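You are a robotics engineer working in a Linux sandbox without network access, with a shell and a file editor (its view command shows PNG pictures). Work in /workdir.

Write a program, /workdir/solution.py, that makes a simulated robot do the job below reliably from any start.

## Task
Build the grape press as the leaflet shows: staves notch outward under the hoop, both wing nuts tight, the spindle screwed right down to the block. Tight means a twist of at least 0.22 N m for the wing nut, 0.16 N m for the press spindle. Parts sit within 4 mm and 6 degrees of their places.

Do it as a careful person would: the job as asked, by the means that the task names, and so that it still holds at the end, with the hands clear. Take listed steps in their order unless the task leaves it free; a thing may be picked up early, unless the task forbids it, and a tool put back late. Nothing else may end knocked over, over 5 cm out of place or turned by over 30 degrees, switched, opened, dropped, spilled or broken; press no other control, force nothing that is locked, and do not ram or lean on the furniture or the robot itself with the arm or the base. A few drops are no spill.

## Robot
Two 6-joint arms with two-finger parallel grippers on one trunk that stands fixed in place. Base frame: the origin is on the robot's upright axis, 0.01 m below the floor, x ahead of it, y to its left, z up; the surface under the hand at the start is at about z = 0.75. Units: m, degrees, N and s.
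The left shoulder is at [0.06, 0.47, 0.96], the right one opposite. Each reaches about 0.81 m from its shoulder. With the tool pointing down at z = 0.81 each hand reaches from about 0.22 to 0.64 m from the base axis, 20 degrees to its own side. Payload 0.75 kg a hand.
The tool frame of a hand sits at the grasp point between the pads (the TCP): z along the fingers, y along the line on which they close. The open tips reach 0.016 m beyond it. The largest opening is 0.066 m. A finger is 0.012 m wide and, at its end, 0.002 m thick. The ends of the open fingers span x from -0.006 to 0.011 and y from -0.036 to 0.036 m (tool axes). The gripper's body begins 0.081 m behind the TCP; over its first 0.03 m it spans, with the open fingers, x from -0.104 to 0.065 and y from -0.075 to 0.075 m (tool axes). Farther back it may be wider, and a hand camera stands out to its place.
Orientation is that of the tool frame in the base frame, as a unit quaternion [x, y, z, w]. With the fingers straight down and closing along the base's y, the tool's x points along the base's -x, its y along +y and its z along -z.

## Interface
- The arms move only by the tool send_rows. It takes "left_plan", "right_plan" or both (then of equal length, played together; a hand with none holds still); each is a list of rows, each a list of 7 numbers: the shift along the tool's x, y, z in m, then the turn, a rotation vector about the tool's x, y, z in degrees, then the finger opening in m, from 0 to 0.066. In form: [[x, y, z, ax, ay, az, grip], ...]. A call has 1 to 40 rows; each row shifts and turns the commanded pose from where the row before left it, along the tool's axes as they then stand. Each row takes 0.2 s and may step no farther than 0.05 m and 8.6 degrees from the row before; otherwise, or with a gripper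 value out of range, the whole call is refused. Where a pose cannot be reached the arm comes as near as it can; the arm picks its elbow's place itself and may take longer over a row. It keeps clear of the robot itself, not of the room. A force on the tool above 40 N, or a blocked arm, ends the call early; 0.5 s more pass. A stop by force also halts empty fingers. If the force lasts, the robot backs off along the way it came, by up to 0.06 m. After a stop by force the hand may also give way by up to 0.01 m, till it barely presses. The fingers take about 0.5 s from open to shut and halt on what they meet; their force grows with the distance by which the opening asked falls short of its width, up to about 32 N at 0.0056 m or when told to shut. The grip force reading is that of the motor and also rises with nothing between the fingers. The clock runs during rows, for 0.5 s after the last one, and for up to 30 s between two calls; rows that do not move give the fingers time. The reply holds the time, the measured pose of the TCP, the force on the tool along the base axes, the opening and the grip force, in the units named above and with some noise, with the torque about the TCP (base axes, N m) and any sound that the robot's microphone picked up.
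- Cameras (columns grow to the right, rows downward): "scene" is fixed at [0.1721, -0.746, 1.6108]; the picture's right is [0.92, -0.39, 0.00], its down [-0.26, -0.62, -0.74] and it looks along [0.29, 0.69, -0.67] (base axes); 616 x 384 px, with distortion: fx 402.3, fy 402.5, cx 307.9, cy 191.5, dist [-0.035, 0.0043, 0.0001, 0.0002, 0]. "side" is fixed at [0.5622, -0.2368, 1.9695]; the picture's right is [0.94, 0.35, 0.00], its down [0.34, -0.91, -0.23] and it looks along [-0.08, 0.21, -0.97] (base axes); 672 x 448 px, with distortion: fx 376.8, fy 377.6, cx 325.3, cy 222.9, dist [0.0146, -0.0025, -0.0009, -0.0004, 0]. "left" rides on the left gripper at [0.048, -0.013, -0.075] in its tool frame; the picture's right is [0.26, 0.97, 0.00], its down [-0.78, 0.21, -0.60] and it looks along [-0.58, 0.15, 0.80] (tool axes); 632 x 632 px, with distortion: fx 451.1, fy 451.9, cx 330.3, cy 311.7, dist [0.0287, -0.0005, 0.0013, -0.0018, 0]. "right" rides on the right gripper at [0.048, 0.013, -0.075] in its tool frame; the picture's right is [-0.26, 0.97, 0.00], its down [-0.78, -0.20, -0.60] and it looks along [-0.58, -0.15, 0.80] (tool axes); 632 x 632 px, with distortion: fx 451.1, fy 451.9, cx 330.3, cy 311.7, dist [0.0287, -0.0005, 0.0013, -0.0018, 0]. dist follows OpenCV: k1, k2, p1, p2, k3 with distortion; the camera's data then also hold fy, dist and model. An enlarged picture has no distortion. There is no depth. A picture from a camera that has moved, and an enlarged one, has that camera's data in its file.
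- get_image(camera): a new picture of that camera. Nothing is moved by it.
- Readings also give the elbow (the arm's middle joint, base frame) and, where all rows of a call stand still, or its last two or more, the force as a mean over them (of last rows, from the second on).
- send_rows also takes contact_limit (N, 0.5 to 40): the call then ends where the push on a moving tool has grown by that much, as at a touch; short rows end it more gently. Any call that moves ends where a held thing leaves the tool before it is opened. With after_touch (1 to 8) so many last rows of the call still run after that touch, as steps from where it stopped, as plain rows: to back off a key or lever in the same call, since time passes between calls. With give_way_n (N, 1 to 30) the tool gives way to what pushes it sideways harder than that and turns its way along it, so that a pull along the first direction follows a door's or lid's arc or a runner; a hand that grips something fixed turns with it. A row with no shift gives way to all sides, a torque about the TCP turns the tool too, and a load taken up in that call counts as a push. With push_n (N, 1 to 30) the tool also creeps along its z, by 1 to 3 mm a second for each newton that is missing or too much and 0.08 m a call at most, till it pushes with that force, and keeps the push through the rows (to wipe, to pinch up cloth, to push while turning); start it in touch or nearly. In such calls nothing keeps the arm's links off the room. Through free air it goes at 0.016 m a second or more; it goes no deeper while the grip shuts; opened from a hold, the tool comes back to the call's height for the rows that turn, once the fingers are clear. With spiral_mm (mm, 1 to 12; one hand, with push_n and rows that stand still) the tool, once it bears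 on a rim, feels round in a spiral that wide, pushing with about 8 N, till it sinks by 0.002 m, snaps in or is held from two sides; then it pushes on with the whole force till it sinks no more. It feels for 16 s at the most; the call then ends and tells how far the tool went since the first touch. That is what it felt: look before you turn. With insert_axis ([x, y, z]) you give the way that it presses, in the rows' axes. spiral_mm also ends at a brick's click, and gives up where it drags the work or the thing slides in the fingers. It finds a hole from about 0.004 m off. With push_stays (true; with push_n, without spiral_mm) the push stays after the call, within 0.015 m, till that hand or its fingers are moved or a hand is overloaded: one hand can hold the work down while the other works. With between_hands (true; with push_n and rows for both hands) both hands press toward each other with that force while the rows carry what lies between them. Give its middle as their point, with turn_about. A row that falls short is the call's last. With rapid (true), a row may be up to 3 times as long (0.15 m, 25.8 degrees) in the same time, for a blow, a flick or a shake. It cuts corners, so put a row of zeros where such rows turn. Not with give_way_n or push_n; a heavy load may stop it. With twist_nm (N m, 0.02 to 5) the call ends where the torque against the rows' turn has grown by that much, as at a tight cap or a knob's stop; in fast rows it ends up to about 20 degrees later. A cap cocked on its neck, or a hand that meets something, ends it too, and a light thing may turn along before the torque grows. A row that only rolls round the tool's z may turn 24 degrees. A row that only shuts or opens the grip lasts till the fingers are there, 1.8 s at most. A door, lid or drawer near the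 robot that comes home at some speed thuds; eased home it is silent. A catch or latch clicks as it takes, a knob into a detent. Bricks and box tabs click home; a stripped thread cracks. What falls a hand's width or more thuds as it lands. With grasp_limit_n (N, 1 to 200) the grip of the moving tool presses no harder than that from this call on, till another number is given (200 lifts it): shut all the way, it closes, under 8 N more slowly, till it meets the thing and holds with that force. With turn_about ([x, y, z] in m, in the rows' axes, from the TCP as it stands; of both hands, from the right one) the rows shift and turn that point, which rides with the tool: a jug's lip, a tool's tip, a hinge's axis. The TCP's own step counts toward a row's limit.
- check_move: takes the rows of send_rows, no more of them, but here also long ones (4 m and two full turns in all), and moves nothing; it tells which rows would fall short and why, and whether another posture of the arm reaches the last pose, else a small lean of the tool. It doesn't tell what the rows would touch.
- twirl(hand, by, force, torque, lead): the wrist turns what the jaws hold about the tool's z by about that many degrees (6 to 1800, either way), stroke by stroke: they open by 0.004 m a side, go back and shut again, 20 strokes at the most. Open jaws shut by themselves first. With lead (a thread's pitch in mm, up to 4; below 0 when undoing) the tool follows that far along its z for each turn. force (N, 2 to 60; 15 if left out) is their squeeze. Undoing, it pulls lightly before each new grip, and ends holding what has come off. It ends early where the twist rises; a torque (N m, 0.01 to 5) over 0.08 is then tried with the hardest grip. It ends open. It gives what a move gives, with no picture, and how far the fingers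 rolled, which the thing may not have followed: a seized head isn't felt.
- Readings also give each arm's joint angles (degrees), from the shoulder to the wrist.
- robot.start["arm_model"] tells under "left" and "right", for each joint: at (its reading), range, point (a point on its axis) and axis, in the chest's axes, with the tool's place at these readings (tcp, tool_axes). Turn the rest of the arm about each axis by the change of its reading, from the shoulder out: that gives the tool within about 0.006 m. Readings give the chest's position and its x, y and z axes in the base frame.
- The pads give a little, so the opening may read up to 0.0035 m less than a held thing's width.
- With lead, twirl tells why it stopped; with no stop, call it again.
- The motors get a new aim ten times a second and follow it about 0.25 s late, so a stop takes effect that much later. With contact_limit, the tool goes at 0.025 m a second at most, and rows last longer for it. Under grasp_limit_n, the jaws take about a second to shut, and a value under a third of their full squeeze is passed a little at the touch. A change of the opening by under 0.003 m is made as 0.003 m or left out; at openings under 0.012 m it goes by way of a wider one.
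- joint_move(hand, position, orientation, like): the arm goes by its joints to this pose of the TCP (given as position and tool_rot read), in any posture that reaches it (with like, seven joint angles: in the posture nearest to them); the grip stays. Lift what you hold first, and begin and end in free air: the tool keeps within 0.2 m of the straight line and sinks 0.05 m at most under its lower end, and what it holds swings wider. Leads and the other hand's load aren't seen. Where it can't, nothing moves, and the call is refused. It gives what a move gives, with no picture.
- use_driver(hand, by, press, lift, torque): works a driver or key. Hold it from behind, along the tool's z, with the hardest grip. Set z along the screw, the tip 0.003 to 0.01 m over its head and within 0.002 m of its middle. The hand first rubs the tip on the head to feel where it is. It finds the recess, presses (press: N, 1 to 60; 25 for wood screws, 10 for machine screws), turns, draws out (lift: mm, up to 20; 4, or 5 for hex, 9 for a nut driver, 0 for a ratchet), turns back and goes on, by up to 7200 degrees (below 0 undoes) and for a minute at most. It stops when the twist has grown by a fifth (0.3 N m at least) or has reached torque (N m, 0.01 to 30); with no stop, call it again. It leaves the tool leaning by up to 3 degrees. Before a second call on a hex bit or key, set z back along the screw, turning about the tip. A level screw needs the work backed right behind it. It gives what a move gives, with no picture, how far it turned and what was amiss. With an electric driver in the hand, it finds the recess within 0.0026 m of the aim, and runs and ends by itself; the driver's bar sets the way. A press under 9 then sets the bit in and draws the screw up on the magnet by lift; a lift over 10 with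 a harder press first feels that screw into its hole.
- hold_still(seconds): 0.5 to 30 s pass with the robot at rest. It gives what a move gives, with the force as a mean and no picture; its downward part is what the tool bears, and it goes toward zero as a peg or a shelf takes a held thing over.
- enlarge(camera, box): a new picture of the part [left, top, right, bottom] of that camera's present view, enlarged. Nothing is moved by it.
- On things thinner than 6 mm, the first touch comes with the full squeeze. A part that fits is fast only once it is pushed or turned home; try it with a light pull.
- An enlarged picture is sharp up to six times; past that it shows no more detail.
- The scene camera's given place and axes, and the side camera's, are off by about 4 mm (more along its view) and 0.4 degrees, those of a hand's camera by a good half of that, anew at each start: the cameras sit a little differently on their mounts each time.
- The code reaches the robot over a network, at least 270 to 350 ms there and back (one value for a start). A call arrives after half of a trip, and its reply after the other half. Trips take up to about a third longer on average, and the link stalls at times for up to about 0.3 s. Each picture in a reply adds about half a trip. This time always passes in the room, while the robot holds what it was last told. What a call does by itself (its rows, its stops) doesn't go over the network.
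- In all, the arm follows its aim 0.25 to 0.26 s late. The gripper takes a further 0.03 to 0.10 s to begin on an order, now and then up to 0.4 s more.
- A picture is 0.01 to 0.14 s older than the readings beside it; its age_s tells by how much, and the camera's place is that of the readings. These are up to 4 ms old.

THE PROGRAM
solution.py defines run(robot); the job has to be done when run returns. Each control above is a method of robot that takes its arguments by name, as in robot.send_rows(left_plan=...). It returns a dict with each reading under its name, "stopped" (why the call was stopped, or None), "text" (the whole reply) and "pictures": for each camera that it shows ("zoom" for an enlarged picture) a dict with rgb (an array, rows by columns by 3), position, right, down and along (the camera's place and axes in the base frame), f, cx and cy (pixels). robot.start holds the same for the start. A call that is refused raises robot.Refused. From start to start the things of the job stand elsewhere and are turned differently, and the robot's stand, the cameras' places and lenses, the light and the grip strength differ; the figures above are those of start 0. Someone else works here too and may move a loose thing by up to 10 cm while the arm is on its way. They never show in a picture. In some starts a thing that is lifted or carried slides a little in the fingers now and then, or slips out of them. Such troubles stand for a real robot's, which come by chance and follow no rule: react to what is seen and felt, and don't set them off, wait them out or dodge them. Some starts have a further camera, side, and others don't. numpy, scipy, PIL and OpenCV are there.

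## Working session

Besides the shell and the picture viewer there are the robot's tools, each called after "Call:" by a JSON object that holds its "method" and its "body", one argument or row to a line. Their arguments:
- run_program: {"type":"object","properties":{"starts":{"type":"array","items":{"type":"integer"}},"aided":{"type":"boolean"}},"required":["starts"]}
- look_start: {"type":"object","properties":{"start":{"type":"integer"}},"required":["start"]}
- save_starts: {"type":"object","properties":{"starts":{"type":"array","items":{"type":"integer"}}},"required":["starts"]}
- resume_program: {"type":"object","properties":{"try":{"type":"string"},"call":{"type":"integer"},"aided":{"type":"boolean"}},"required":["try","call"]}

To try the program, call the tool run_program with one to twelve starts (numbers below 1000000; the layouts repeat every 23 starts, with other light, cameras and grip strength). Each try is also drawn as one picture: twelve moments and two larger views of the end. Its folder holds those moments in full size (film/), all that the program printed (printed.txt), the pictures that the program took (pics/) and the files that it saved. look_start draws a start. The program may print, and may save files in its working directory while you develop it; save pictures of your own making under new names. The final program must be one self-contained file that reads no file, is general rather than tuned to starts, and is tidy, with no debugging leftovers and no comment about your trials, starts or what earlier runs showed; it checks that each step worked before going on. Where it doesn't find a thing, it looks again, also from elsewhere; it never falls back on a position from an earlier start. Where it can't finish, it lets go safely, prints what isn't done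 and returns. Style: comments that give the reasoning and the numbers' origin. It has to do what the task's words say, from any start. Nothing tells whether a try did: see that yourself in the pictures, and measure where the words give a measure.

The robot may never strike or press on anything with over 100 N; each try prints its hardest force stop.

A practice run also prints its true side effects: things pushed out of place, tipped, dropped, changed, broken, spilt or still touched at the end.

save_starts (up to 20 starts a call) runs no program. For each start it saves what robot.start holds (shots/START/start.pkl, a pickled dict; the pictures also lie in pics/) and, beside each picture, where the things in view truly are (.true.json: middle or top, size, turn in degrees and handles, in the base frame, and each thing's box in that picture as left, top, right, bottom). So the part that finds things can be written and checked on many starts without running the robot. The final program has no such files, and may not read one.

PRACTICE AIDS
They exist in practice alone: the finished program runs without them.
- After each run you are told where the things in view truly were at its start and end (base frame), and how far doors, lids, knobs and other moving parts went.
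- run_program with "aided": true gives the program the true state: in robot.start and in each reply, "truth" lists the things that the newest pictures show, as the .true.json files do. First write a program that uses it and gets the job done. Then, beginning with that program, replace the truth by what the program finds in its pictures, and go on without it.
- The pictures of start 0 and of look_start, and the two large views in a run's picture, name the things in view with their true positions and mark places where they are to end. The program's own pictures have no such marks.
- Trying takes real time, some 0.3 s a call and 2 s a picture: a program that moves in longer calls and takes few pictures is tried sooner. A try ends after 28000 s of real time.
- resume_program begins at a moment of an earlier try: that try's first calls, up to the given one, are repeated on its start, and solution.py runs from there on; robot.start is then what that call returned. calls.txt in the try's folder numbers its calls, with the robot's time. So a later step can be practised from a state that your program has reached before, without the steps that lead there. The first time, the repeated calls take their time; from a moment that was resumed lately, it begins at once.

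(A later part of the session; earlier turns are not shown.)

```bash
cd /workdir && ls && ls src dev runs && wc -l src/*.py dev/*.py && cat src/p1_shapes.py
```

```text
dev
pics
runs
shots
solution.py
src
start0
dev:
base0.py
build.py
core.py
ed.py
g0.py
hull.npz
kin.py
layouts.pkl
mont.py
off.py
plantest.py
tools.py
v0.py
x1.py
x2.py

runs:
002_start1
004_start0
005_start22
007_start0
008_start0
008_start13
008_start22
009_start9
010_start13
011_start0
011_start13
011_start22
011_start9
012_start0
012_start13
013_start0
013_start13
014_start0

src:
p1_shapes.py
p2_vision.py
p3_arm.py
p4_plan.py
p5_find.py
p6_job.py
   303 src/p1_shapes.py
   189 src/p2_vision.py
   290 src/p3_arm.py
   237 src/p4_plan.py
   106 src/p5_find.py
    59 src/p6_job.py
    47 dev/base0.py
     6 dev/build.py
  1184 dev/core.py
     9 dev/ed.py
    47 dev/g0.py
    33 dev/kin.py
    14 dev/mont.py
    70 dev/off.py
    35 dev/plantest.py
    62 dev/tools.py
   154 dev/v0.py
    52 dev/x1.py
    12 dev/x2.py
  2909 total
"""Build the grape press with two soft, roughly calibrated arms.

The plan follows the leaflet: plate, eight staves, hoop, block, beam, wing nuts, spindle.

* Every thing has a mesh, and is found by laying the mesh's outline on the edges in pictures.
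* The press base is screwed down, so it serves as the calibration target: pictures of it tell
  how far each arm and camera truly is from its readings.
* Grasps are chosen so that both ends of a carry are in reach and clear of everything else.
  Where no such grasp exists, the part is set down on a free spot and taken anew.
* The press stands too far off for an upright tool, so threads are turned by swinging the
  leaning hand round the thread's axis, stroke by stroke.

Lengths are in mm and angles in degrees; only calls to the robot use metres. A pose is a 4 x 4
matrix. The sizes of the parts come from fitting these meshes to close pictures of them.
"""
import itertools
from collections import namedtuple

import cv2
import numpy as np
from numpy.linalg import inv, norm
from scipy.spatial.transform import Rotation

X, Y, Z = np.eye(3)
ORIGIN = np.zeros(3)


class Trouble(Exception):
    """A step did not work; the text says which."""


# ---------------------------------------------------------------------------------------------
# Poses. All helpers also take stacks of vectors or poses.
# ---------------------------------------------------------------------------------------------

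def shift(by):
    by = np.asarray(by, float)
    pose = np.zeros(by.shape[:-1] + (4, 4)) + np.eye(4)
    pose[..., :3, 3] = by
    return pose


def turn(by, about=ORIGIN):
    """The pose that turns by a rotation vector about a point."""
    by = np.asarray(by, float)
    rot = Rotation.from_rotvec(by.reshape(-1, 3), degrees=True).as_matrix().reshape(by.shape + (3,))
    pose = shift(about - rot @ about)
    pose[..., :3, :3] = rot
    return pose


def yaw(angle, about=ORIGIN):
    return turn(np.multiply.outer(angle, Z), about)


def twist(six):
    """The pose for three shifts and a rotation vector."""
    return shift(six[..., :3]) @ turn(six[..., 3:])


def untwist(pose):
    rot = Rotation.from_matrix(pose[..., :3, :3]).as_rotvec(degrees=True)
    return np.concatenate([pose[..., :3, 3], rot], -1)


def place_of(pose):
    return pose[..., :3, 3]


def apply(pose, points):
    points = np.asarray(points)
    offset = place_of(pose) if points.ndim == 1 else place_of(pose)[..., None, :]
    return points @ np.swapaxes(pose[..., :3, :3], -1, -2) + offset


def heading(vector):
    return np.degrees(np.arctan2(vector[..., 1], vector[..., 0]))


def lean(pose):
    """The angle between a pose's z and the vertical."""
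    return np.degrees(np.arccos(np.clip(pose[..., 2, 2], -1, 1)))


def wrap(angle, period=360):
    return (angle + period / 2) % period - period / 2


# ---------------------------------------------------------------------------------------------
# Meshes (for seeing) and solids (for keeping clear)
# ---------------------------------------------------------------------------------------------

def lathe(profile, at=(0, 0), n=24):
    """A loft (a stack of rings of points) from (radius, height) pairs."""
    a = np.arange(n) * 2 * np.pi / n
    grow = 1 + (np.pi / n) ** 2 / 3  # gives the polygon the circle's mean radius
    return np.array([np.c_[at[0] + grow * r * np.cos(a), at[1] + grow * r * np.sin(a), np.full(n, z)]
                     for r, z in profile])


def prism(corners, z0, z1):
    corners = np.array(corners, float)
    middle = 0 * corners + corners.mean(0)
    return np.array([np.c_[ring, np.full(len(ring), z)]
                     for ring, z in ((middle, z0), (corners, z0), (corners, z1), (middle, z1))])


def slab(corners, half_width):
    """A prism along y, from corners in x and z."""
    return prism(corners, -half_width, half_width)[..., [0, 2, 1]] * [1, -1, 1]


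def cuboid(x0, x1, y0, y1, z0, z1):
    return prism([(x0, y0), (x1, y0), (x1, y1), (x0, y1)], z0, z1)


class Mesh:
    """Quads with their normals, and edges as (end, end, normal of one face, of the other)."""

    def __init__(self, lofts):
        quads, normals, edges = [], [], []
        for loft in lofts:
            beside = np.roll(loft, -1, 1)
            quad = np.stack([loft[:-1], beside[:-1], beside[1:], loft[1:]], 2)
            normal = np.cross(quad[:, :, 2] - quad[:, :, 0], quad[:, :, 3] - quad[:, :, 1])
            normal /= norm(normal, axis=2, keepdims=True) + 1e-12
            quads.append(quad.reshape(-1, 4, 3))
            normals.append(normal.reshape(-1, 3))
            edges.append(np.stack([loft[1:-1], beside[1:-1], normal[:-1], normal[1:]], 2))
            edges.append(np.stack([beside[:-1], beside[1:], normal, np.roll(normal, -1, 1)], 2))
        self.quads, self.normals = np.concatenate(quads), np.concatenate(normals)
        self.edges = np.concatenate([edge.reshape(-1, 4, 3) for edge in edges])
        self.sharp = (self.edges[:, 2] * self.edges[:, 3]).sum(1) < 0.8
        self.corners = np.unique(self.quads.reshape(-1, 3).round(2), axis=0)
        self.middle = (self.corners.min(0) + self.corners.max(0)) / 2
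        self.radius = norm(self.corners - self.middle, axis=1).max()

    def dots(self, spacing):
        """Points all over the surface: of each cell of a grid, the outermost."""
        dots = []
        for a, b, c, d in self.quads:
            s = np.linspace(0, 1, int(2 * max(norm(b - a), norm(c - d)) / spacing) + 2)[:, None, None]
            t = np.linspace(0, 1, int(2 * max(norm(d - a), norm(c - b)) / spacing) + 2)[:, None]
            dots.append(((a + s * (b - a)) * (1 - t) + (d + s * (c - d)) * t).reshape(-1, 3))
        dots = np.concatenate(dots)
        dots = dots[np.argsort(-norm(dots - self.middle, axis=1))]
        return dots[np.unique(np.round(dots / spacing).astype(int), axis=0, return_index=True)[1]]


def box(x0, x1, y0, y1, z0, z1):
    return 'box', np.float32([x0, y0, z0]), np.float32([x1, y1, z1]), None


def tube(r0, r1, z0, z1, y=0):
    """A tube along z; with r0 = 0, a cylinder."""
    return 'tube', np.float32([r0 or -r1, z0]), np.float32([r1, z1]), y


def distance(solid, x, y, z):
    """How far points are from a solid; below 0 inside it."""
    form, low, high, axis_y = solid
    coords = (x, y, z) if form == 'box' else (np.sqrt(x * x + (y - axis_y) ** 2), z)
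    beyond = [np.maximum(a - c, c - b) for a, b, c in zip(low, high, coords)]
    return np.sqrt(sum(np.maximum(b, 0) ** 2 for b in beyond)) + np.minimum(np.max(beyond, 0), 0)


# ---------------------------------------------------------------------------------------------
# The things. Each has its origin under its middle when it stands as in the finished press.
# ---------------------------------------------------------------------------------------------

# Heights above the table, in the press; its x points away from the spout, the posts lie on y.
BOARD_TOP, POCKET_FLOOR, TRAY_TOP, COLLAR_TOP, STUD_TOP = 29.2, 36, 53.6, 165.3, 192.4
POST_Y, STAVE_RADIUS = 105, 54.8
# Heights in the parts.
PLATE_THICK, PLATE_HIGH, STAVE_STEP, STAVE_HIGH, BLOCK_HIGH = 11.8, 41, 81, 95, 85.2
BEAM_THICK, BOSS_TOP, KNOB_FOOT, KNOB_TOP, HOLDER_HIGH = 16, 22, 70.6, 83, 28.4


def base_mesh():
    lofts = [cuboid(-85, 85, -130, 130, 1, BOARD_TOP), cuboid(-104.7, -80, -11, 11, BOARD_TOP, POCKET_FLOOR),
             lathe([(0, BOARD_TOP), (82, BOARD_TOP), (82, 45.8), (77.5, 45.8), (77.5, POCKET_FLOOR),
                    (67.9, POCKET_FLOOR), (67.9, TRAY_TOP), (62.1, TRAY_TOP), (62.1, POCKET_FLOOR),
                    (0, POCKET_FLOOR)], n=48)]
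    # The pockets lie between a ring and an octagon, parted by wedges.
    corners = yaw(22.5 + 45 * np.arange(8))
    lofts.append(prism(apply(corners, 51.3 * X)[:, :2], POCKET_FLOOR, TRAY_TOP))
    wedge = prism([(50.4, -1.46), (61.9, -6.33), (61.9, 6.33), (50.4, 1.46)], POCKET_FLOOR, TRAY_TOP)
    lofts += [wedge @ corner[:3, :3].T for corner in corners]
    for side in (-1, 1):
        lofts.append(lathe([(0, BOARD_TOP), (13, BOARD_TOP), (13, 36), (8, 36), (8, 161.5), (11.1, 161.5),
                            (11.1, COLLAR_TOP), (4.75, COLLAR_TOP), (4.75, STUD_TOP - 1),
                            (3.85, STUD_TOP), (0, STUD_TOP)], (0, side * POST_Y)))
        lofts.append(cuboid(-104.7, -80, side * 12.5 - 1.5, side * 12.5 + 1.5, BOARD_TOP, 41))
    return Mesh(lofts)


def stave_mesh():
    """Flat towards -x; rounded and notched at the top towards +x, which is to face outward."""
    def section(apex, radius):
        arc = [(apex - radius + np.sqrt(radius ** 2 - y ** 2), y) for y in np.linspace(-17.1, 17.1, 9)]
        return [(-7, 17.1), (-7, -17.1)] + arc
    return Mesh([np.concatenate([prism(section(7, 57), 1, STAVE_STEP)[:3],
                                 prism(section(1.15, 55), STAVE_STEP, STAVE_HIGH)[1:]])])


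def hoop_mesh():
    wall = [(58.4, 0), (62.5, 0), (62.5, 14), (58.4, 14)]
    return Mesh([lathe(wall + wall[:2], n=48),
                 cuboid(62, 82.5, -3.9, 3.9, 0, 14), cuboid(-82.5, -62, -3.9, 3.9, 0, 14)])


def beam_mesh():
    boss = [(0, BEAM_THICK), (16, BEAM_THICK), (16, BOSS_TOP), (8.8, BOSS_TOP), (7.4, 20), (7.4, BEAM_THICK)]
    hole = [(5.7, BEAM_THICK + 0.05), (5.6, BEAM_THICK + 0.05), (5.6, 0)]
    return Mesh([cuboid(-18, 18, -125, 125, 0, BEAM_THICK), lathe(boss),
                 lathe(hole, (0, POST_Y)), lathe(hole, (0, -POST_Y))])


def nut_mesh():
    wing = slab([(8.7, 3.6), (19.9, 10.4), (20.5, 11.4), (20.6, 22.4), (13.8, 22.5), (7.5, 12.4)], 2.2)
    return Mesh([lathe([(5.1, 0), (10.5, 0), (9, 12.7), (5.1, 12.7), (5.1, 0)]), wing, wing * [-1, -1, 1]])


def spindle_mesh():
    knob = lathe([(0, KNOB_FOOT), (26.3, KNOB_FOOT), (26.3, KNOB_TOP), (0, KNOB_TOP)], n=36)
    knob[..., :2] *= (1 - 0.065 * (1 - np.cos(np.arange(36) * np.pi / 3)))[:, None]  # six lobes
    return Mesh([knob, lathe([(0, 0), (4, 0), (6, 3), (6, KNOB_FOOT)], n=16)])


class Kind:
    """What things of one kind share.

    period: the turn about z after which it looks the same (0 for round things).
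    pinches: (point between the fingertips, line on which they close, width).
    tips: the turns from upright that give the ways it can lie on the table.
    """

    def __init__(self, name, mesh, solids, period=360, pinches=(), tips=(ORIGIN,)):
        self.name, self.mesh, self.solids, self.period = name, mesh, solids, period
        self.pinches = pinches
        self.dots = mesh.dots(8 if pinches else 20)
        self.rests = [shift(-apply(tip, mesh.corners)[:, 2].min() * Z) @ tip
                      for tip in turn(tips) @ shift(-mesh.middle[2] * Z)]


def across(height, width, angles):
    """Pinches across the z axis."""
    return [(height * Z, apply(yaw(angle), X), width) for angle in angles]


BASE = Kind('press base', base_mesh(),
            [box(-85, 85, -130, 130, 0, 25), box(-105, -80, -14, 14, 25, 37),
             tube(0, 82, 25, 42), tube(0, 68, 25, TRAY_TOP)]
            + [tube(0, r, z0, z1, y) for y in (-POST_Y, POST_Y)
               for r, z0, z1 in ((8, 25, 158), (11, 157, COLLAR_TOP), (5, COLLAR_TOP, STUD_TOP))])
PLATE = Kind('pressing plate',
             Mesh([lathe([(0, 1.2), (45.3, 1.2), (45.3, PLATE_THICK), (12, PLATE_THICK), (12, 37.8),
                          (10.1, PLATE_HIGH), (0, PLATE_HIGH)], n=36)]),
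             [tube(0, 45.3, 0, PLATE_THICK), tube(0, 12, 0, PLATE_HIGH)], 0, across(28, 24, range(0, 180, 15)))
STAVE = Kind('oak stave', stave_mesh(),
             [box(-7, 4.5, -17.1, 17.1, 0, STAVE_STEP), box(-7, 7, -10, 10, 0, STAVE_STEP),
              box(-7, 0.5, -17.1, 17.1, 0, STAVE_HIGH)], 360,
             [((-0.4, y, 73), X, 13.6) for y in (-9, 0, 9)] + [((-3, y, 88.5), X, 8) for y in (-6, 0, 6)]
             + [((-1.5, 0, 74), Y, 34.2), ((-4.3, 0, 89), Y, 34.2)],
             [ORIGIN, -90 * Y, 90 * Y, 90 * X, -90 * X])
HOOP = Kind('iron hoop', hoop_mesh(),
            [tube(58.4, 62.5, 0, 14), box(62, 82.5, -3.9, 3.9, 0, 14), box(-82.5, -62, -3.9, 3.9, 0, 14)],
            180, [((x, 0, 7), Y, 7.8) for x in (-73, 73)]
            + [(60.45 * way + 7 * Z, way, 4.1) for way in apply(yaw(np.arange(0, 360, 15)), X)])
BLOCK = Kind('pressing block',
             Mesh([lathe([(0, 0), (22.8, 0), (22.8, 80.2), (21.1, 83.2), (14.1, 83.2), (14.1, BLOCK_HIGH),
                          (0, BLOCK_HIGH)], n=32)]),
             [tube(0, 22.8, 0, BLOCK_HIGH)], 0, across(68, 45.6, range(0, 180, 15)), [ORIGIN, 90 * X])
BEAM = Kind('press beam', beam_mesh(),
            [box(-18, 18, -125, 125, 0, BEAM_THICK), tube(0, 16, 0, BOSS_TOP)], 180,
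            across(8, 36, [0]) + across(20.5, 32, range(15, 180, 15)))
NUT = Kind('wing nut', nut_mesh(), [tube(0, 10, 0, 12.7), box(-20.6, 20.6, -2.2, 2.2, 8, 22.5)], 180,
           across(15, 41.2, [0]) + across(7, 19.4, [90]))
SPINDLE = Kind('press spindle', spindle_mesh(), [tube(0, 6, 0, 71), tube(0, 26.3, KNOB_FOOT, KNOB_TOP)], 60,
               across(77, 52.6, [0, 60, 120]) + across(58, 12, range(0, 180, 30)), [74 * X, ORIGIN])
RACK = Kind('stave rack', Mesh([cuboid(*span, -125, 125, 1, 18) for span in ((-65, -53), (-37, 37), (53, 65))]),
            [box(*span, -125, 125, 0, 20) for span in ((-65, -53), (-37, 37), (53, 65))], 180)
HOLDER = Kind('spindle holder',
              Mesh([cuboid(-22, 22, -30, 30, 1, HOLDER_HIGH),
                    lathe([(7.3, HOLDER_HIGH + 0.05), (7.2, HOLDER_HIGH + 0.05), (7.2, 1)])]),
              [box(-22, 22, -30, 30, 0, 30)], 180)
LEAFLET = Kind('leaflet', Mesh([slab([(0, 0), (3, 0), (151, 268), (148, 268)], 211)]),
               [box(0.55 * z, 193, -211, 211, z, z + 27) for z in range(0, 268, 27)])


class Thing:
    def __init__(self, kind, pose, seat=None):
        self.kind, self.pose = kind, pose
        self.rest = None  # which of its kind's rests it last had on the table
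        self.seat = seat  # its pose in the finished press, once it is there

    @property
    def body(self):
        return self.kind.mesh, self.pose

    @property
    def middle(self):
        return apply(self.pose, self.kind.mesh.middle)
```

```bash
cd /workdir && cat src/p2_vision.py
```

```text
# ---------------------------------------------------------------------------------------------
# Seeing. A "body" is a pair (mesh, pose).
# ---------------------------------------------------------------------------------------------

def hidden(points, bodies):
    """Which points lie behind a body; both are given in the camera's frame."""
    out = np.zeros(len(points), bool)
    rays = points / norm(points, axis=1, keepdims=True)
    for mesh, pose in bodies:
        middle = apply(pose, mesh.middle)
        near = np.flatnonzero(~out & (middle @ middle - (rays @ middle) ** 2 < mesh.radius ** 2))
        if len(near):
            quads, normals = mesh.quads @ pose[:3, :3].T + place_of(pose), mesh.normals @ pose[:3, :3].T
            plane = (normals * quads[:, 0]).sum(1)
            quads, normals, plane = (np.float32(a[plane < 0]) for a in (quads, normals, plane))
            some = np.float32(points[near])
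            behind = some @ normals.T < plane - 0.2
            for side in np.cross(quads, np.roll(quads, -1, 1)).transpose(1, 2, 0):
                behind &= some @ side <= 0
            out[near] = behind.any(1)
    return out


class View:
    """A picture without distortion, and the pose of its camera."""

    def __init__(self, picture):
        self.rgb, self.f = np.ascontiguousarray(picture['rgb'], np.uint8), picture['f']
        self.centre = np.array([picture['cx'], picture['cy']])
        self.size = np.array(self.rgb.shape[1::-1])
        self.free = np.full(self.rgb.shape[:2], 255, np.uint8)  # 0 where the robot is in the way
        if picture.get('dist') is not None:
            lens, ideal = (np.array([[self.f, 0, self.centre[0]], [0, fy, self.centre[1]], [0, 0, 1]])
                           for fy in (picture.get('fy', self.f), self.f))
            self.rgb, self.free = (cv2.undistort(image, lens, np.array(picture['dist'], float), None, ideal)
                                   for image in (self.rgb, self.free))
        self.free = cv2.erode(self.free // 255, np.ones((11, 11)), borderValue=0)
        self.pose = shift(1000 * np.array(picture['position']))
        axes = np.c_[picture['right'], picture['down'], picture['along']]
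        self.pose[:3, :3] = Rotation.from_matrix(axes).as_matrix()
        # The logarithm makes edges independent of the light; the 60 keeps dark grain out.
        self.image = np.log(cv2.GaussianBlur(np.float32(self.rgb), (0, 0), 0.8) + 60)
        self.maps = {}

    def pixels(self, seen):
        """Pixels of points in the camera's frame."""
        return seen[..., :2] / np.maximum(seen[..., 2:], 1) * self.f + self.centre

    def project(self, points):
        return self.pixels(apply(inv(self.pose), points))

    def shows(self, pixels):
        column, row = np.clip(pixels, 0, self.size - 1).astype(int).T
        return self.free[row, column] > 0

    def blot(self, points, margin):
        """Ignore what lies behind a convex piece of the robot."""
        hull = cv2.convexHull(np.int32(np.clip(self.project(points), -20000, 20000)))
        cv2.fillConvexPoly(self.free, hull, 0)
        cv2.polylines(self.free, [hull], True, 0, 2 * margin)

    def outline(self, bodies, others=(), spacing=6):
        """Points on the bodies' visible edges, so many pixels apart, and the edges' normals in the picture."""
        to_camera = inv(self.pose)
        seen = [(mesh, to_camera @ pose) for mesh, pose in [*bodies, *others]]
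        ends = []
        for mesh, pose in seen[:len(bodies)]:
            eye = place_of(inv(pose)) - mesh.edges[:, :1]
            first, second = ((eye * mesh.edges[:, 2:]).sum(2) > 0).T
            ends.append(mesh.edges[(first != second) | (mesh.sharp & first), :2] @ pose[:3, :3].T + place_of(pose))
        ends = np.concatenate(ends)
        ends = ends[ends[..., 2].max(1) > 25]
        for near, far in (ends[:, 0], ends[:, 1]), (ends[:, 1], ends[:, 0]):  # cut 20 mm before the lens
            cut = near[:, 2] < 20
            near[cut] += (far - near)[cut] * (20 - near[cut, 2:]) / (far - near)[cut, 2:]
        along = self.pixels(ends[:, 1]) - self.pixels(ends[:, 0])
        length = norm(along, axis=1) + 1e-9
        marks = np.arange(spacing / 2, length.sum() - 1e-6, spacing)
        edge = np.searchsorted(np.cumsum(length), marks)
        back = (np.cumsum(length)[edge] - marks) / length[edge]
        share = np.c_[back, 1 - back] / ends[edge, :, 2]  # even steps in the picture, not in space
        points = (ends[edge] * share[..., None]).sum(1) / share.sum(1, keepdims=True)
        normals = (along / length[:, None])[edge, ::-1] * [1, -1]
        keep = np.flatnonzero(self.shows(self.pixels(points)))
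        keep = keep[~hidden(points[keep], seen)]
        return apply(self.pose, points[keep]), normals[keep]

    def slopes(self, points, normals, frame):
        """Pixels that outline points go along their normals for each mm or degree of a twist in a frame."""
        seen = apply(inv(self.pose), points)
        slope = np.c_[normals, -(normals * seen[:, :2]).sum(1) / seen[:, 2]] * self.f / seen[:, 2:]
        slope = slope @ self.pose[:3, :3].T @ frame[:3, :3]
        return np.c_[slope, np.radians(np.cross(apply(inv(frame), points), slope))]

    def match(self, points, normals, reach):
        """How far along its normal each outline point has an edge, and how clear that is (0 to 1)."""
        steps = np.arange(-reach - 2, reach + 3)
        line = self.project(points)[:, None] + normals[:, None] * steps[:, None]
        beside = normals[:, None, ::-1] * [2, -2]
        profile = sum(cv2.remap(self.image, np.float32(line + k * beside), None, cv2.INTER_LINEAR,
                                borderMode=cv2.BORDER_REPLICATE) for k in (-1, 0, 1)) / 3
        change = norm(profile[:, 2:] - profile[:, :-2], axis=2)
        before, here, after, steps = change[:, :-2], change[:, 1:-1], change[:, 2:], steps[2:-2]
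        peak = (here > before) & (here >= after) & self.shows(line[:, 2:-2]).T
        best = (peak * here / (here + 0.08) * np.exp(-0.5 * (steps / (0.6 * reach)) ** 2)).argmax(1)
        before, here, after, peak = (a[np.arange(len(best)), best] for a in (before, here, after, peak))
        between = np.clip(0.5 * (before - after) / np.minimum(before - 2 * here + after, -1e-9), -0.5, 0.5)
        return steps[best] + between, peak * here ** 2 / (here ** 2 + 0.06 ** 2)

    def edge_maps(self, slack):
        """For eight directions: how clear an edge lies within so many pixels (0 to 100; 25 if unseen)."""
        if not self.maps:
            dx, dy = (cv2.Sobel(self.image, cv2.CV_32F, *order, scale=0.25) for order in ((1, 0), (0, 1)))
            xx, xy, yy = (cv2.GaussianBlur(a @ np.ones(3, np.float32), (0, 0), 1)
                          for a in (dx * dx, dx * dy, dy * dy))
            even, odd = np.array([xx - yy, 2 * xy]) / (xx + yy + 0.05 ** 2)
            self.maps[0] = [np.uint8(100 * np.maximum(even * np.cos(a) + odd * np.sin(a), 0) ** 2)
                            for a in np.arange(8, dtype=np.float32) * np.pi / 4]
        if slack not in self.maps:
            disc = cv2.getStructuringElement(cv2.MORPH_ELLIPSE, (2 * slack + 1,) * 2)
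            self.maps[slack] = np.where(self.free, [cv2.dilate(m * self.free, disc) for m in self.maps[0]], 25)
        return self.maps[slack]

    def spots(self, points, moves):
        """For each move (row) and point (column), the number of its pixel."""
        seen = np.float32((inv(self.pose) @ moves)[:, :3]).transpose(1, 0, 2) @ np.float32(
            np.c_[points, np.ones(len(points))].T)
        scale = np.float32(self.f) / np.maximum(seen[2], 1)
        column, row = (np.int32(np.clip(seen[k] * scale + np.float32(self.centre[k] + 0.5), 0, int(self.size[k]) - 1))
                       for k in (0, 1))
        return row * int(self.size[0]) + column

    def score(self, points, normals, moves, slack):
        """For each move of an outline, the sum of the edge maps under it."""
        layer = np.int32(np.round(heading(normals) / 22.5) % 8 * self.size.prod())
        return self.edge_maps(slack).take(self.spots(points, moves) + layer).sum(1)


# move: takes the bodies to where they are seen. sureness: the inverse covariance of that move,
# as a twist in the frame. support: the share of the outline on edges. count: its points in view.
Fit = namedtuple('Fit', 'move sureness support count')


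def refine(views, bodies, frame, doubt, others=(), move=np.eye(4), reaches=(6, 4, 3, 2, 2)):
    """Lay the bodies' outline on the nearest edges. doubt: how far they may be off, as a twist in the frame."""
    prior = np.diag(1 / np.square(doubt, dtype=float))
    for reach in reaches:
        found = []
        for view in views:
            points, normals = view.outline([(mesh, move @ pose) for mesh, pose in bodies], others, 5)
            if len(points):
                found.append((view.slopes(points, normals, frame), *view.match(points, normals, reach)))
        if not found:
            return Fit(move, np.zeros((6, 6)), 0, 0)
        slopes, offsets, clear = map(np.concatenate, zip(*found))
        so_far, step = untwist(inv(frame) @ move @ frame), np.zeros(6)
        for _ in range(6):
            miss = offsets - slopes @ step
            weighted = slopes.T * clear / (1 + (4 * miss / reach) ** 2)
            step = np.linalg.solve(weighted @ slopes + prior, weighted @ offsets - prior @ so_far)
        move = frame @ twist(step) @ inv(frame) @ move
    return Fit(move, weighted @ slopes, np.mean(clear * (abs(miss) < 1)), len(miss))


def locate(views, bodies, frame, span, doubt, others=(), tries=3):
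    """Search a grid of twists, span to either side, for the bodies, and refine the best few."""
    sparse = [view.outline(bodies, others, 5) for view in views]
    every = sum(len(points) for points, _ in sparse) // 200 + 1
    sparse = [(view, points[::every], normals[::every])
              for view, (points, normals) in zip(views, sparse) if len(points)]
    if not sparse:
        return Fit(np.eye(4), np.zeros((6, 6)), 0, 0)
    pace = np.sqrt(np.mean(np.concatenate([view.slopes(*outline, frame) for view, *outline in sparse]) ** 2, 0))
    for slack in (2, 3, 4, 6, 9, 14, 20):
        halves = np.int32(np.multiply(span, pace) / (1.5 * slack) + 0.5)
        if np.prod(2 * halves + 1.0) < 20000:
            break
    cells = np.indices(2 * halves + 1).reshape(6, -1).T - halves
    moves = frame @ twist(cells / (halves + 0.5) * span) @ inv(frame)
    score = sum(view.score(*outline, moves, slack) for view, *outline in sparse)
    fits = []
    while len(fits) < tries and (score.any() or not fits):
        best = score.argmax()
        score[abs(cells - cells[best]).max(1) <= 1] = 0
        fits.append(refine(views, bodies, frame, doubt, others, moves[best], (2 * slack + 2, slack + 3, 4, 3)))
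    best = max(fits, key=lambda fit: (fit.support - 0.15) * np.sqrt(fit.count))
    return refine(views, bodies, frame, doubt, others, best.move, (3, 2, 2))
```

```bash
cd /workdir && cat src/p3_arm.py
```

```text
# ---------------------------------------------------------------------------------------------
# The hand, in the tool frame: from the task's figures and the fingers' outline in its camera
# ---------------------------------------------------------------------------------------------

WIDE_OPEN = 66
STRADDLE, LET_GO = 14, 4  # how much wider than a thing the fingers open to take it, and to leave it
TIP = np.array([3, 0, 15])  # the fingers' inner faces lean by 6 degrees, so they pinch at their ends


def finger_loft(side, gap):
    root = [(-22.4, 5.7, -40), (15.9, 4.5, -25), (15.9, 21.1, -25), (-22.4, 27.1, -40)]
    end = [(-2, 0, 16.2), (8, 0, 16.6), (8, 1.7, 16.6), (-2, 1.7, 16.2)]
    loft = np.array([root, end, [np.mean(end, 0)] * 4])
    return ((loft + gap / 2 * Y) * [1, side, 1])[:, ::side]


KNUCKLE = Mesh([slab([(-22.4, -40), (-28, -75), (28, -75), (26, -42), (23, -34), (15.9, -27)], 12.75) + 17.25 * Y])
FINGER_DOTS = Mesh([finger_loft(1, 0)]).dots(3)
FINGER_DOTS = np.concatenate([FINGER_DOTS[FINGER_DOTS[:, 2] > 0], Mesh([finger_loft(1, 0)]).dots(7),
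                              KNUCKLE.dots(12)])
# Rail, camera, a housing opposite the camera with its bracket, and the wrist.
PALM = Mesh([cuboid(-35, 28, -75, 75, -105, -75), cuboid(31, 65, -28, 28, -100, -75),
             cuboid(-112, -62, -23, 23, -140, -92), cuboid(-62, -35, -13, 13, -140, -105),
             cuboid(-40, 28, -28, 28, -225, -105)])
PALM_DOTS = PALM.dots(16)
LINK = Mesh([lathe([(0, -20), (32, -20), (32, 310), (0, 310)], n=8)])  # upper arm or forearm
LINK_DOTS = LINK.dots(30)


def hand_dots(gap):
    finger = FINGER_DOTS + gap / 2 * Y
    return np.concatenate([finger, finger * [1, -1, 1], PALM_DOTS])


def aimed(point, way, tilt):
    """The tool with its fingertips at a point, leaning by tilt so that they point that way, camera below."""
    return shift(point) @ yaw(way) @ turn(np.multiply.outer(180 - tilt, Y)) @ shift(-TIP)


# ---------------------------------------------------------------------------------------------
# An arm
# ---------------------------------------------------------------------------------------------

# From joint to joint with the arm straight up, as robot.start["arm_model"] has them.
LINKS = [(0, 0, 0), (0, 0, 0), (59.55, 0, 300), (0, 0, 200), (0, 0, 100), (0, 0, 199.7)]
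# Waist, shoulder, elbow, forearm roll, wrist pitch, wrist roll. The elbow and the wrist keep
# off straight, where the robot's force reading and its own solving for the joints go wild.
LOWEST = np.array([-100, -65, 38, -150, 11, -168])
HIGHEST = np.array([100, 66, 160, 150, 104, 168])
PARKED = np.array([-25, -35, 105, 0, 80, 0])
PRESS_LEAD = 0.3  # degrees at the shoulder for a newton at the tool
GAIN = 0.5
# How far the readings may be off: the arm's stand (a twist), its joints, its camera's mount.
FAULT_SIZES = np.array([25, 25, 25, 1, 1, 1.5] + [1, 1, 1, 3, 3, 3] + [3, 3, 4, 0.3, 0.3, 0.3])


class Arm:
    """Knows where its tool truly is at given joint readings, and brings the joints to given readings."""

    def __init__(self, robot, name):
        self.robot, self.name, self.side = robot, name, 1 if name == 'left' else -1
        self.shoulder = np.array([60, 470 * self.side, 960])
        self.faults = np.zeros(18)
        self.sightings = []  # (joints, camera pose, frame, weights) from pictures of the press
        self.drag = np.zeros((2, 6))  # what the joints lag beyond the figures in lead(), either way
        self.ways = np.zeros(6)  # which way each went last
        self.held, self.in_hand = None, None  # a thing, and its pose in the tool frame
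        self.opening = WIDE_OPEN
        self.read(robot.start)
        self.command = self.nominal(self.joints)
        self.mount = inv(self.command) @ View(robot.start['pictures'][name]).pose

    # Kinematics

    def chain(self, joints):
        """The frames of the six joints, from the shoulder; the last is the tool."""
        roll, pose, frames = -self.side * Z, np.eye(4), []
        for link, axis, angle in zip(LINKS, (roll, Y, Y, roll, Y, roll), np.moveaxis(joints, -1, 0)):
            pose = pose @ shift(link) @ turn(np.multiply.outer(angle, axis))
            frames.append(pose)
        return np.array(frames)

    def nominal(self, joints):
        """The tool pose that the robot reads, and is to be told, at these joint readings."""
        return shift(self.shoulder) @ self.chain(joints)[-1]

    def frames(self, joints, faults=None):
        faults = self.faults if faults is None else faults
        return shift(self.shoulder) @ twist(faults[:6]) @ self.chain(joints + faults[6:12])

    @property
    def tool(self):
        return self.frames(self.joints)[-1]

    def camera(self, joints, faults=None):
        faults = self.faults if faults is None else faults
        return self.frames(joints, faults)[-1] @ self.mount @ twist(faults[12:])

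    def solve(self, tools):
        """The joint readings (elbow up, wrist bent down) for true tool poses; too far off gives a straight elbow."""
        tools = inv(shift(self.shoulder) @ twist(self.faults[:6])) @ tools
        wrist = apply(tools, np.negative(LINKS[5]))
        upper, fore, crook = norm(LINKS[2]), LINKS[3][2] + LINKS[4][2], np.arctan2(LINKS[2][0], LINKS[2][2])
        bend = np.arccos(np.clip(((wrist ** 2).sum(-1) - upper ** 2 - fore ** 2) / (2 * upper * fore), -1, 1))
        shoulder = np.degrees(np.arctan2(norm(wrist[..., :2], axis=-1), wrist[..., 2]) - crook
                              - np.arctan2(fore * np.sin(bend), upper + fore * np.cos(bend)))
        waist, elbow = heading(wrist), np.degrees(bend + crook)
        rest = turn(np.multiply.outer(-shoulder - elbow, Y)) @ yaw(-waist) @ tools
        joints = [-self.side * waist, shoulder, elbow, -self.side * heading(rest[..., :3, 2]), lean(rest),
                  -self.side * heading(rest[..., 2, :3] * [-1, 1, 1])]
        return np.stack(joints, -1) - self.faults[6:12]

    def line(self, start, end, step):
        """Joint readings along the straight way between two tool poses, the first left out."""
        way = untwist(inv(start) @ end)
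        count = int(max(norm(way[:3]), 4 * norm(way[3:])) / step) + 1
        return self.solve(start @ twist(np.linspace(0, 1, count + 1)[1:, None] * way))

    # Readings and calibration

    def read(self, reply):
        def get(what):
            return np.array(reply[f'{self.name}_{what}'], float)
        # The joints are read to 0.1 degrees, which is 1 mm at the tool; its place is read finer.
        joints = np.delete(get('joint angles'), 2)
        places = place_of(self.nominal(joints + np.vstack([np.zeros(6), 0.01 * np.eye(6)])))
        slopes = (places[1:] - places[0]) / 0.01
        self.joints = joints + slopes @ np.linalg.solve(slopes.T @ slopes + 10 * np.eye(3),
                                                        1000 * get('position') - places[0])
        self.gap, self.torque = 1000 * get('finger_gap'), get('torque')
        self.stopped = reply.get('stopped')

    def look(self):
        view = View(self.robot.get_image(camera=self.name)['pictures'][self.name])
        view.pose, view.joints = self.camera(self.joints), self.joints
        for side in (-1, 1):
            view.blot(apply(self.tool, finger_loft(side, self.gap).reshape(-1, 3)), 7)
            view.blot(apply(self.tool, (KNUCKLE.corners + self.gap / 2 * Y) * [1, side, 1]), 7)
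        return view

    def bodies(self):
        frames = self.frames(self.joints)
        fingers = Mesh([finger_loft(side, self.gap) for side in (-1, 1)])
        return [(LINK, frames[1]), (LINK, frames[2]), (PALM, frames[5]), (fingers, frames[5]),
                (KNUCKLE, frames[5] @ shift(self.gap / 2 * Y)), (KNUCKLE, frames[5] @ shift(-(self.gap / 2 + 34.5) * Y))]

    def sight(self, view, fit, frame):
        """Note where a picture of the press shows the camera to be."""
        # No one picture counts for more than 0.3 mm and 0.07 degrees, which the readings are good for.
        spread = inv(fit.sureness + 1e-6 * np.eye(6)) + np.diag([0.3] * 3 + [0.07] * 3) ** 2
        self.sightings.append((view.joints, inv(fit.move) @ view.pose, frame, np.linalg.cholesky(inv(spread)).T))

    def calibrate(self):
        """Find the constant faults that best explain the sightings; gives how far each is then off, in spreads."""
        joints, cameras, frames, weights = map(np.array, zip(*self.sightings))

        def misses(faults):
            off = untwist(inv(frames) @ self.camera(joints, faults) @ inv(cameras) @ frames)
            return (weights @ off[..., None])[..., 0]

        prior = np.diag(1 / FAULT_SIZES ** 2)
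        for tolerance in (30, 10, 4, 4, 4):
            miss = misses(self.faults)
            slopes = np.array([(misses(self.faults + step) - miss).ravel() for step in 0.01 * np.eye(18)]) / 0.01
            weighted = slopes / np.repeat(1 + (norm(miss, axis=1) / tolerance) ** 2, 6)
            self.faults = self.faults + np.linalg.solve(weighted @ slopes.T + prior,
                                                        -prior @ self.faults - weighted @ miss.ravel())
        return norm(misses(self.faults), axis=1)

    # Moving

    def lead(self, joints, ways):
        """By how much the command must lead each joint to keep it moving that way (-1 to 1).

        The figures are the gaps between command and reading in slow moves through free air:
        a sag under the arm's weight, and friction, which at the shoulder grows with the reach.
        """
        reach = (norm(place_of(self.chain(joints)[4])[:2]) - 550) / 1000
        up = np.array([-0.12, -3.38 - 7 * reach, -0.6, -0.17, -0.48, -0.05]) + self.drag[0]
        down = np.array([0.12, -0.6 - 3 * reach, 0.1, 0.17, -0.08, 0.05]) + self.drag[1]
        return (up + down) / 2 + (down - up) / 2 * ways

    def send(self, commands, opening=None, **limits):
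        """Play rows through the given poses, as the robot reads them. False if the call was stopped."""
        self.opening = self.opening if opening is None else float(np.clip(opening, 0, WIDE_OPEN))
        rows = []
        for command in commands:
            way = untwist(inv(self.command) @ command)
            count = int(max(norm(way[:3]) / 49, norm(way[3:]) / 8.5)) + 1  # a row's limits
            poses = twist(np.linspace(0, 1, count + 1)[:, None] * way)
            steps = untwist(inv(poses[:-1]) @ poses[1:]) * ([0.001] * 3 + [1] * 3)
            rows += [[*step, self.opening / 1000] for step in steps.round(7).tolist()]
            self.command = command
        for first in range(0, len(rows), 40):
            self.read(self.robot.send_rows(**{f'{self.name}_plan': rows[first:first + 40]}, **limits))
            if self.stopped:
                self.command = self.nominal(self.joints)
                return False
        return True

    def follow(self, path, opening=None, press=0, **limits):
        """Take the joints through a list of readings, leading each by its friction.

        press: newtons with which the shoulder is to bear down beyond that, where something holds it up.
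        """
        # In a small move, a joint that stays keeps most of its lead: taking it back jolts the others.
        small = abs(path[-1] - self.joints).max() < 2
        commands, before, ways = [], self.joints, np.clip(self.ways, -0.7, 0.7) * small
        for joints in path:
            push = np.tanh((joints - before) / 0.08)
            ways = ways * (1 - abs(push)) + push
            if press:
                ways[1] = 1
            lead = self.lead(joints, ways) + [0, press * PRESS_LEAD, 0, 0, 0, 0]
            if not commands and len(path) > 1:  # take up the slack first, so that all joints start together
                commands.append(before + lead)
            commands.append(joints + lead)
            before = joints
        self.ways = ways
        # The still row at the end lets the arm come to rest before it is read.
        return self.send(self.nominal(np.array(commands + commands[-1:])), opening, **limits)

    def travel(self, path, opening=None):
        """Follow a path through free air, and learn from where the joints end how much they lag."""
        arrived = self.follow(path, opening)
        if arrived:
            lag = GAIN * (path[-1] - self.joints)
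            # The shoulder's two ways lie far apart and are learnt one by one.
            share = np.ones((2, 6))
            share[:, 1] = self.ways[1] < -0.9, self.ways[1] > 0.9
            self.drag = np.clip(self.drag + share * lag, -1.3, 1)
        return arrived

    def error(self, tool, point):
        """What the tool lacks to a pose: the shift of a point of it, and the turn, in base axes."""
        return np.r_[apply(tool, point) - apply(self.tool, point), untwist(tool @ inv(self.tool))[3:]]

    def nudge(self, tool, point, slack):
        """Joint readings that put a point of the tool over its place, within slack in height and angle.

        Shoulder and elbow stick and jerk, so they are left alone where waist and wrist can do it.
        """
        slopes = np.array([self.error(pose, point) for pose in self.frames(self.joints + 0.1 * np.eye(6))[5]]) / 0.1
        weights, error = np.array([20, 20, 1 / slack[0]] + [1 / slack[1]] * 3), self.error(tool, point)
        for moving in ([0, 3, 4, 5], [0, 1, 3, 4, 5]):
            step = np.zeros(6)
            step[moving] = np.linalg.lstsq((slopes[moving] * weights).T, error * weights, rcond=None)[0]
            if norm((error - step @ slopes) * weights) < 1 and abs(step).max() < 3:
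                return self.joints + step
        return self.solve(tool)

    def settle(self, tool, point=TIP, within=(1, 2, 1), tries=8):
        """Nudge the tool to a pose till a point of it is within so much sideways, in height and in angle."""
        for attempt in range(tries + 1):
            error = self.error(tool, point)
            if np.less([norm(error[:2]), abs(error[2]), norm(error[3:])], within).all():
                return True
            if attempt < tries:
                far = norm(error * [1, 1, 1, 4, 4, 4]) > 10
                self.travel(self.line(self.tool, tool, 10) if far else
                            [self.nudge(tool, point, 0.7 * np.array(within[1:]))])
        return False

    def grip(self, opening, **limits):
        self.send([self.command] * 2, opening, **limits)

    def jump(self, joints):
        """Go by the joints, which also makes the commanded pose known."""
        self.command = self.nominal(joints)
        self.read(self.robot.joint_move(hand=self.name, position=(place_of(self.command) / 1000).tolist(),
                                        orientation=Rotation.from_matrix(self.command[:3, :3]).as_quat().tolist(),
                                        like=np.insert(joints, 2, 0).tolist()))


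def in_reach(joints, give=0):
    return ((joints > LOWEST - give) & (joints < HIGHEST + give / 2)).all(-1)


def sweep(stops, arm):
    """Joint readings from stop to stop, about a row apart, starting and ending gently."""
    fine = np.concatenate([np.linspace(a, b, 30) for a, b in zip(stops, stops[1:])])
    poses = arm.nominal(fine)
    steps = untwist(inv(poses[:-1]) @ poses[1:])
    rows = np.r_[0, np.cumsum(np.maximum(norm(steps[:, :3], axis=1) / 42, norm(steps[:, 3:], axis=1) / 8) + 1e-9)]
    count = int(rows[-1] + 2.4)
    pace = np.minimum(1, np.minimum(np.arange(count) + 1, count - np.arange(count)) / 2.5)
    marks = np.cumsum(pace) / pace.sum() * rows[-1]
    return np.array([np.interp(marks, rows, joint) for joint in fine.T]).T
```

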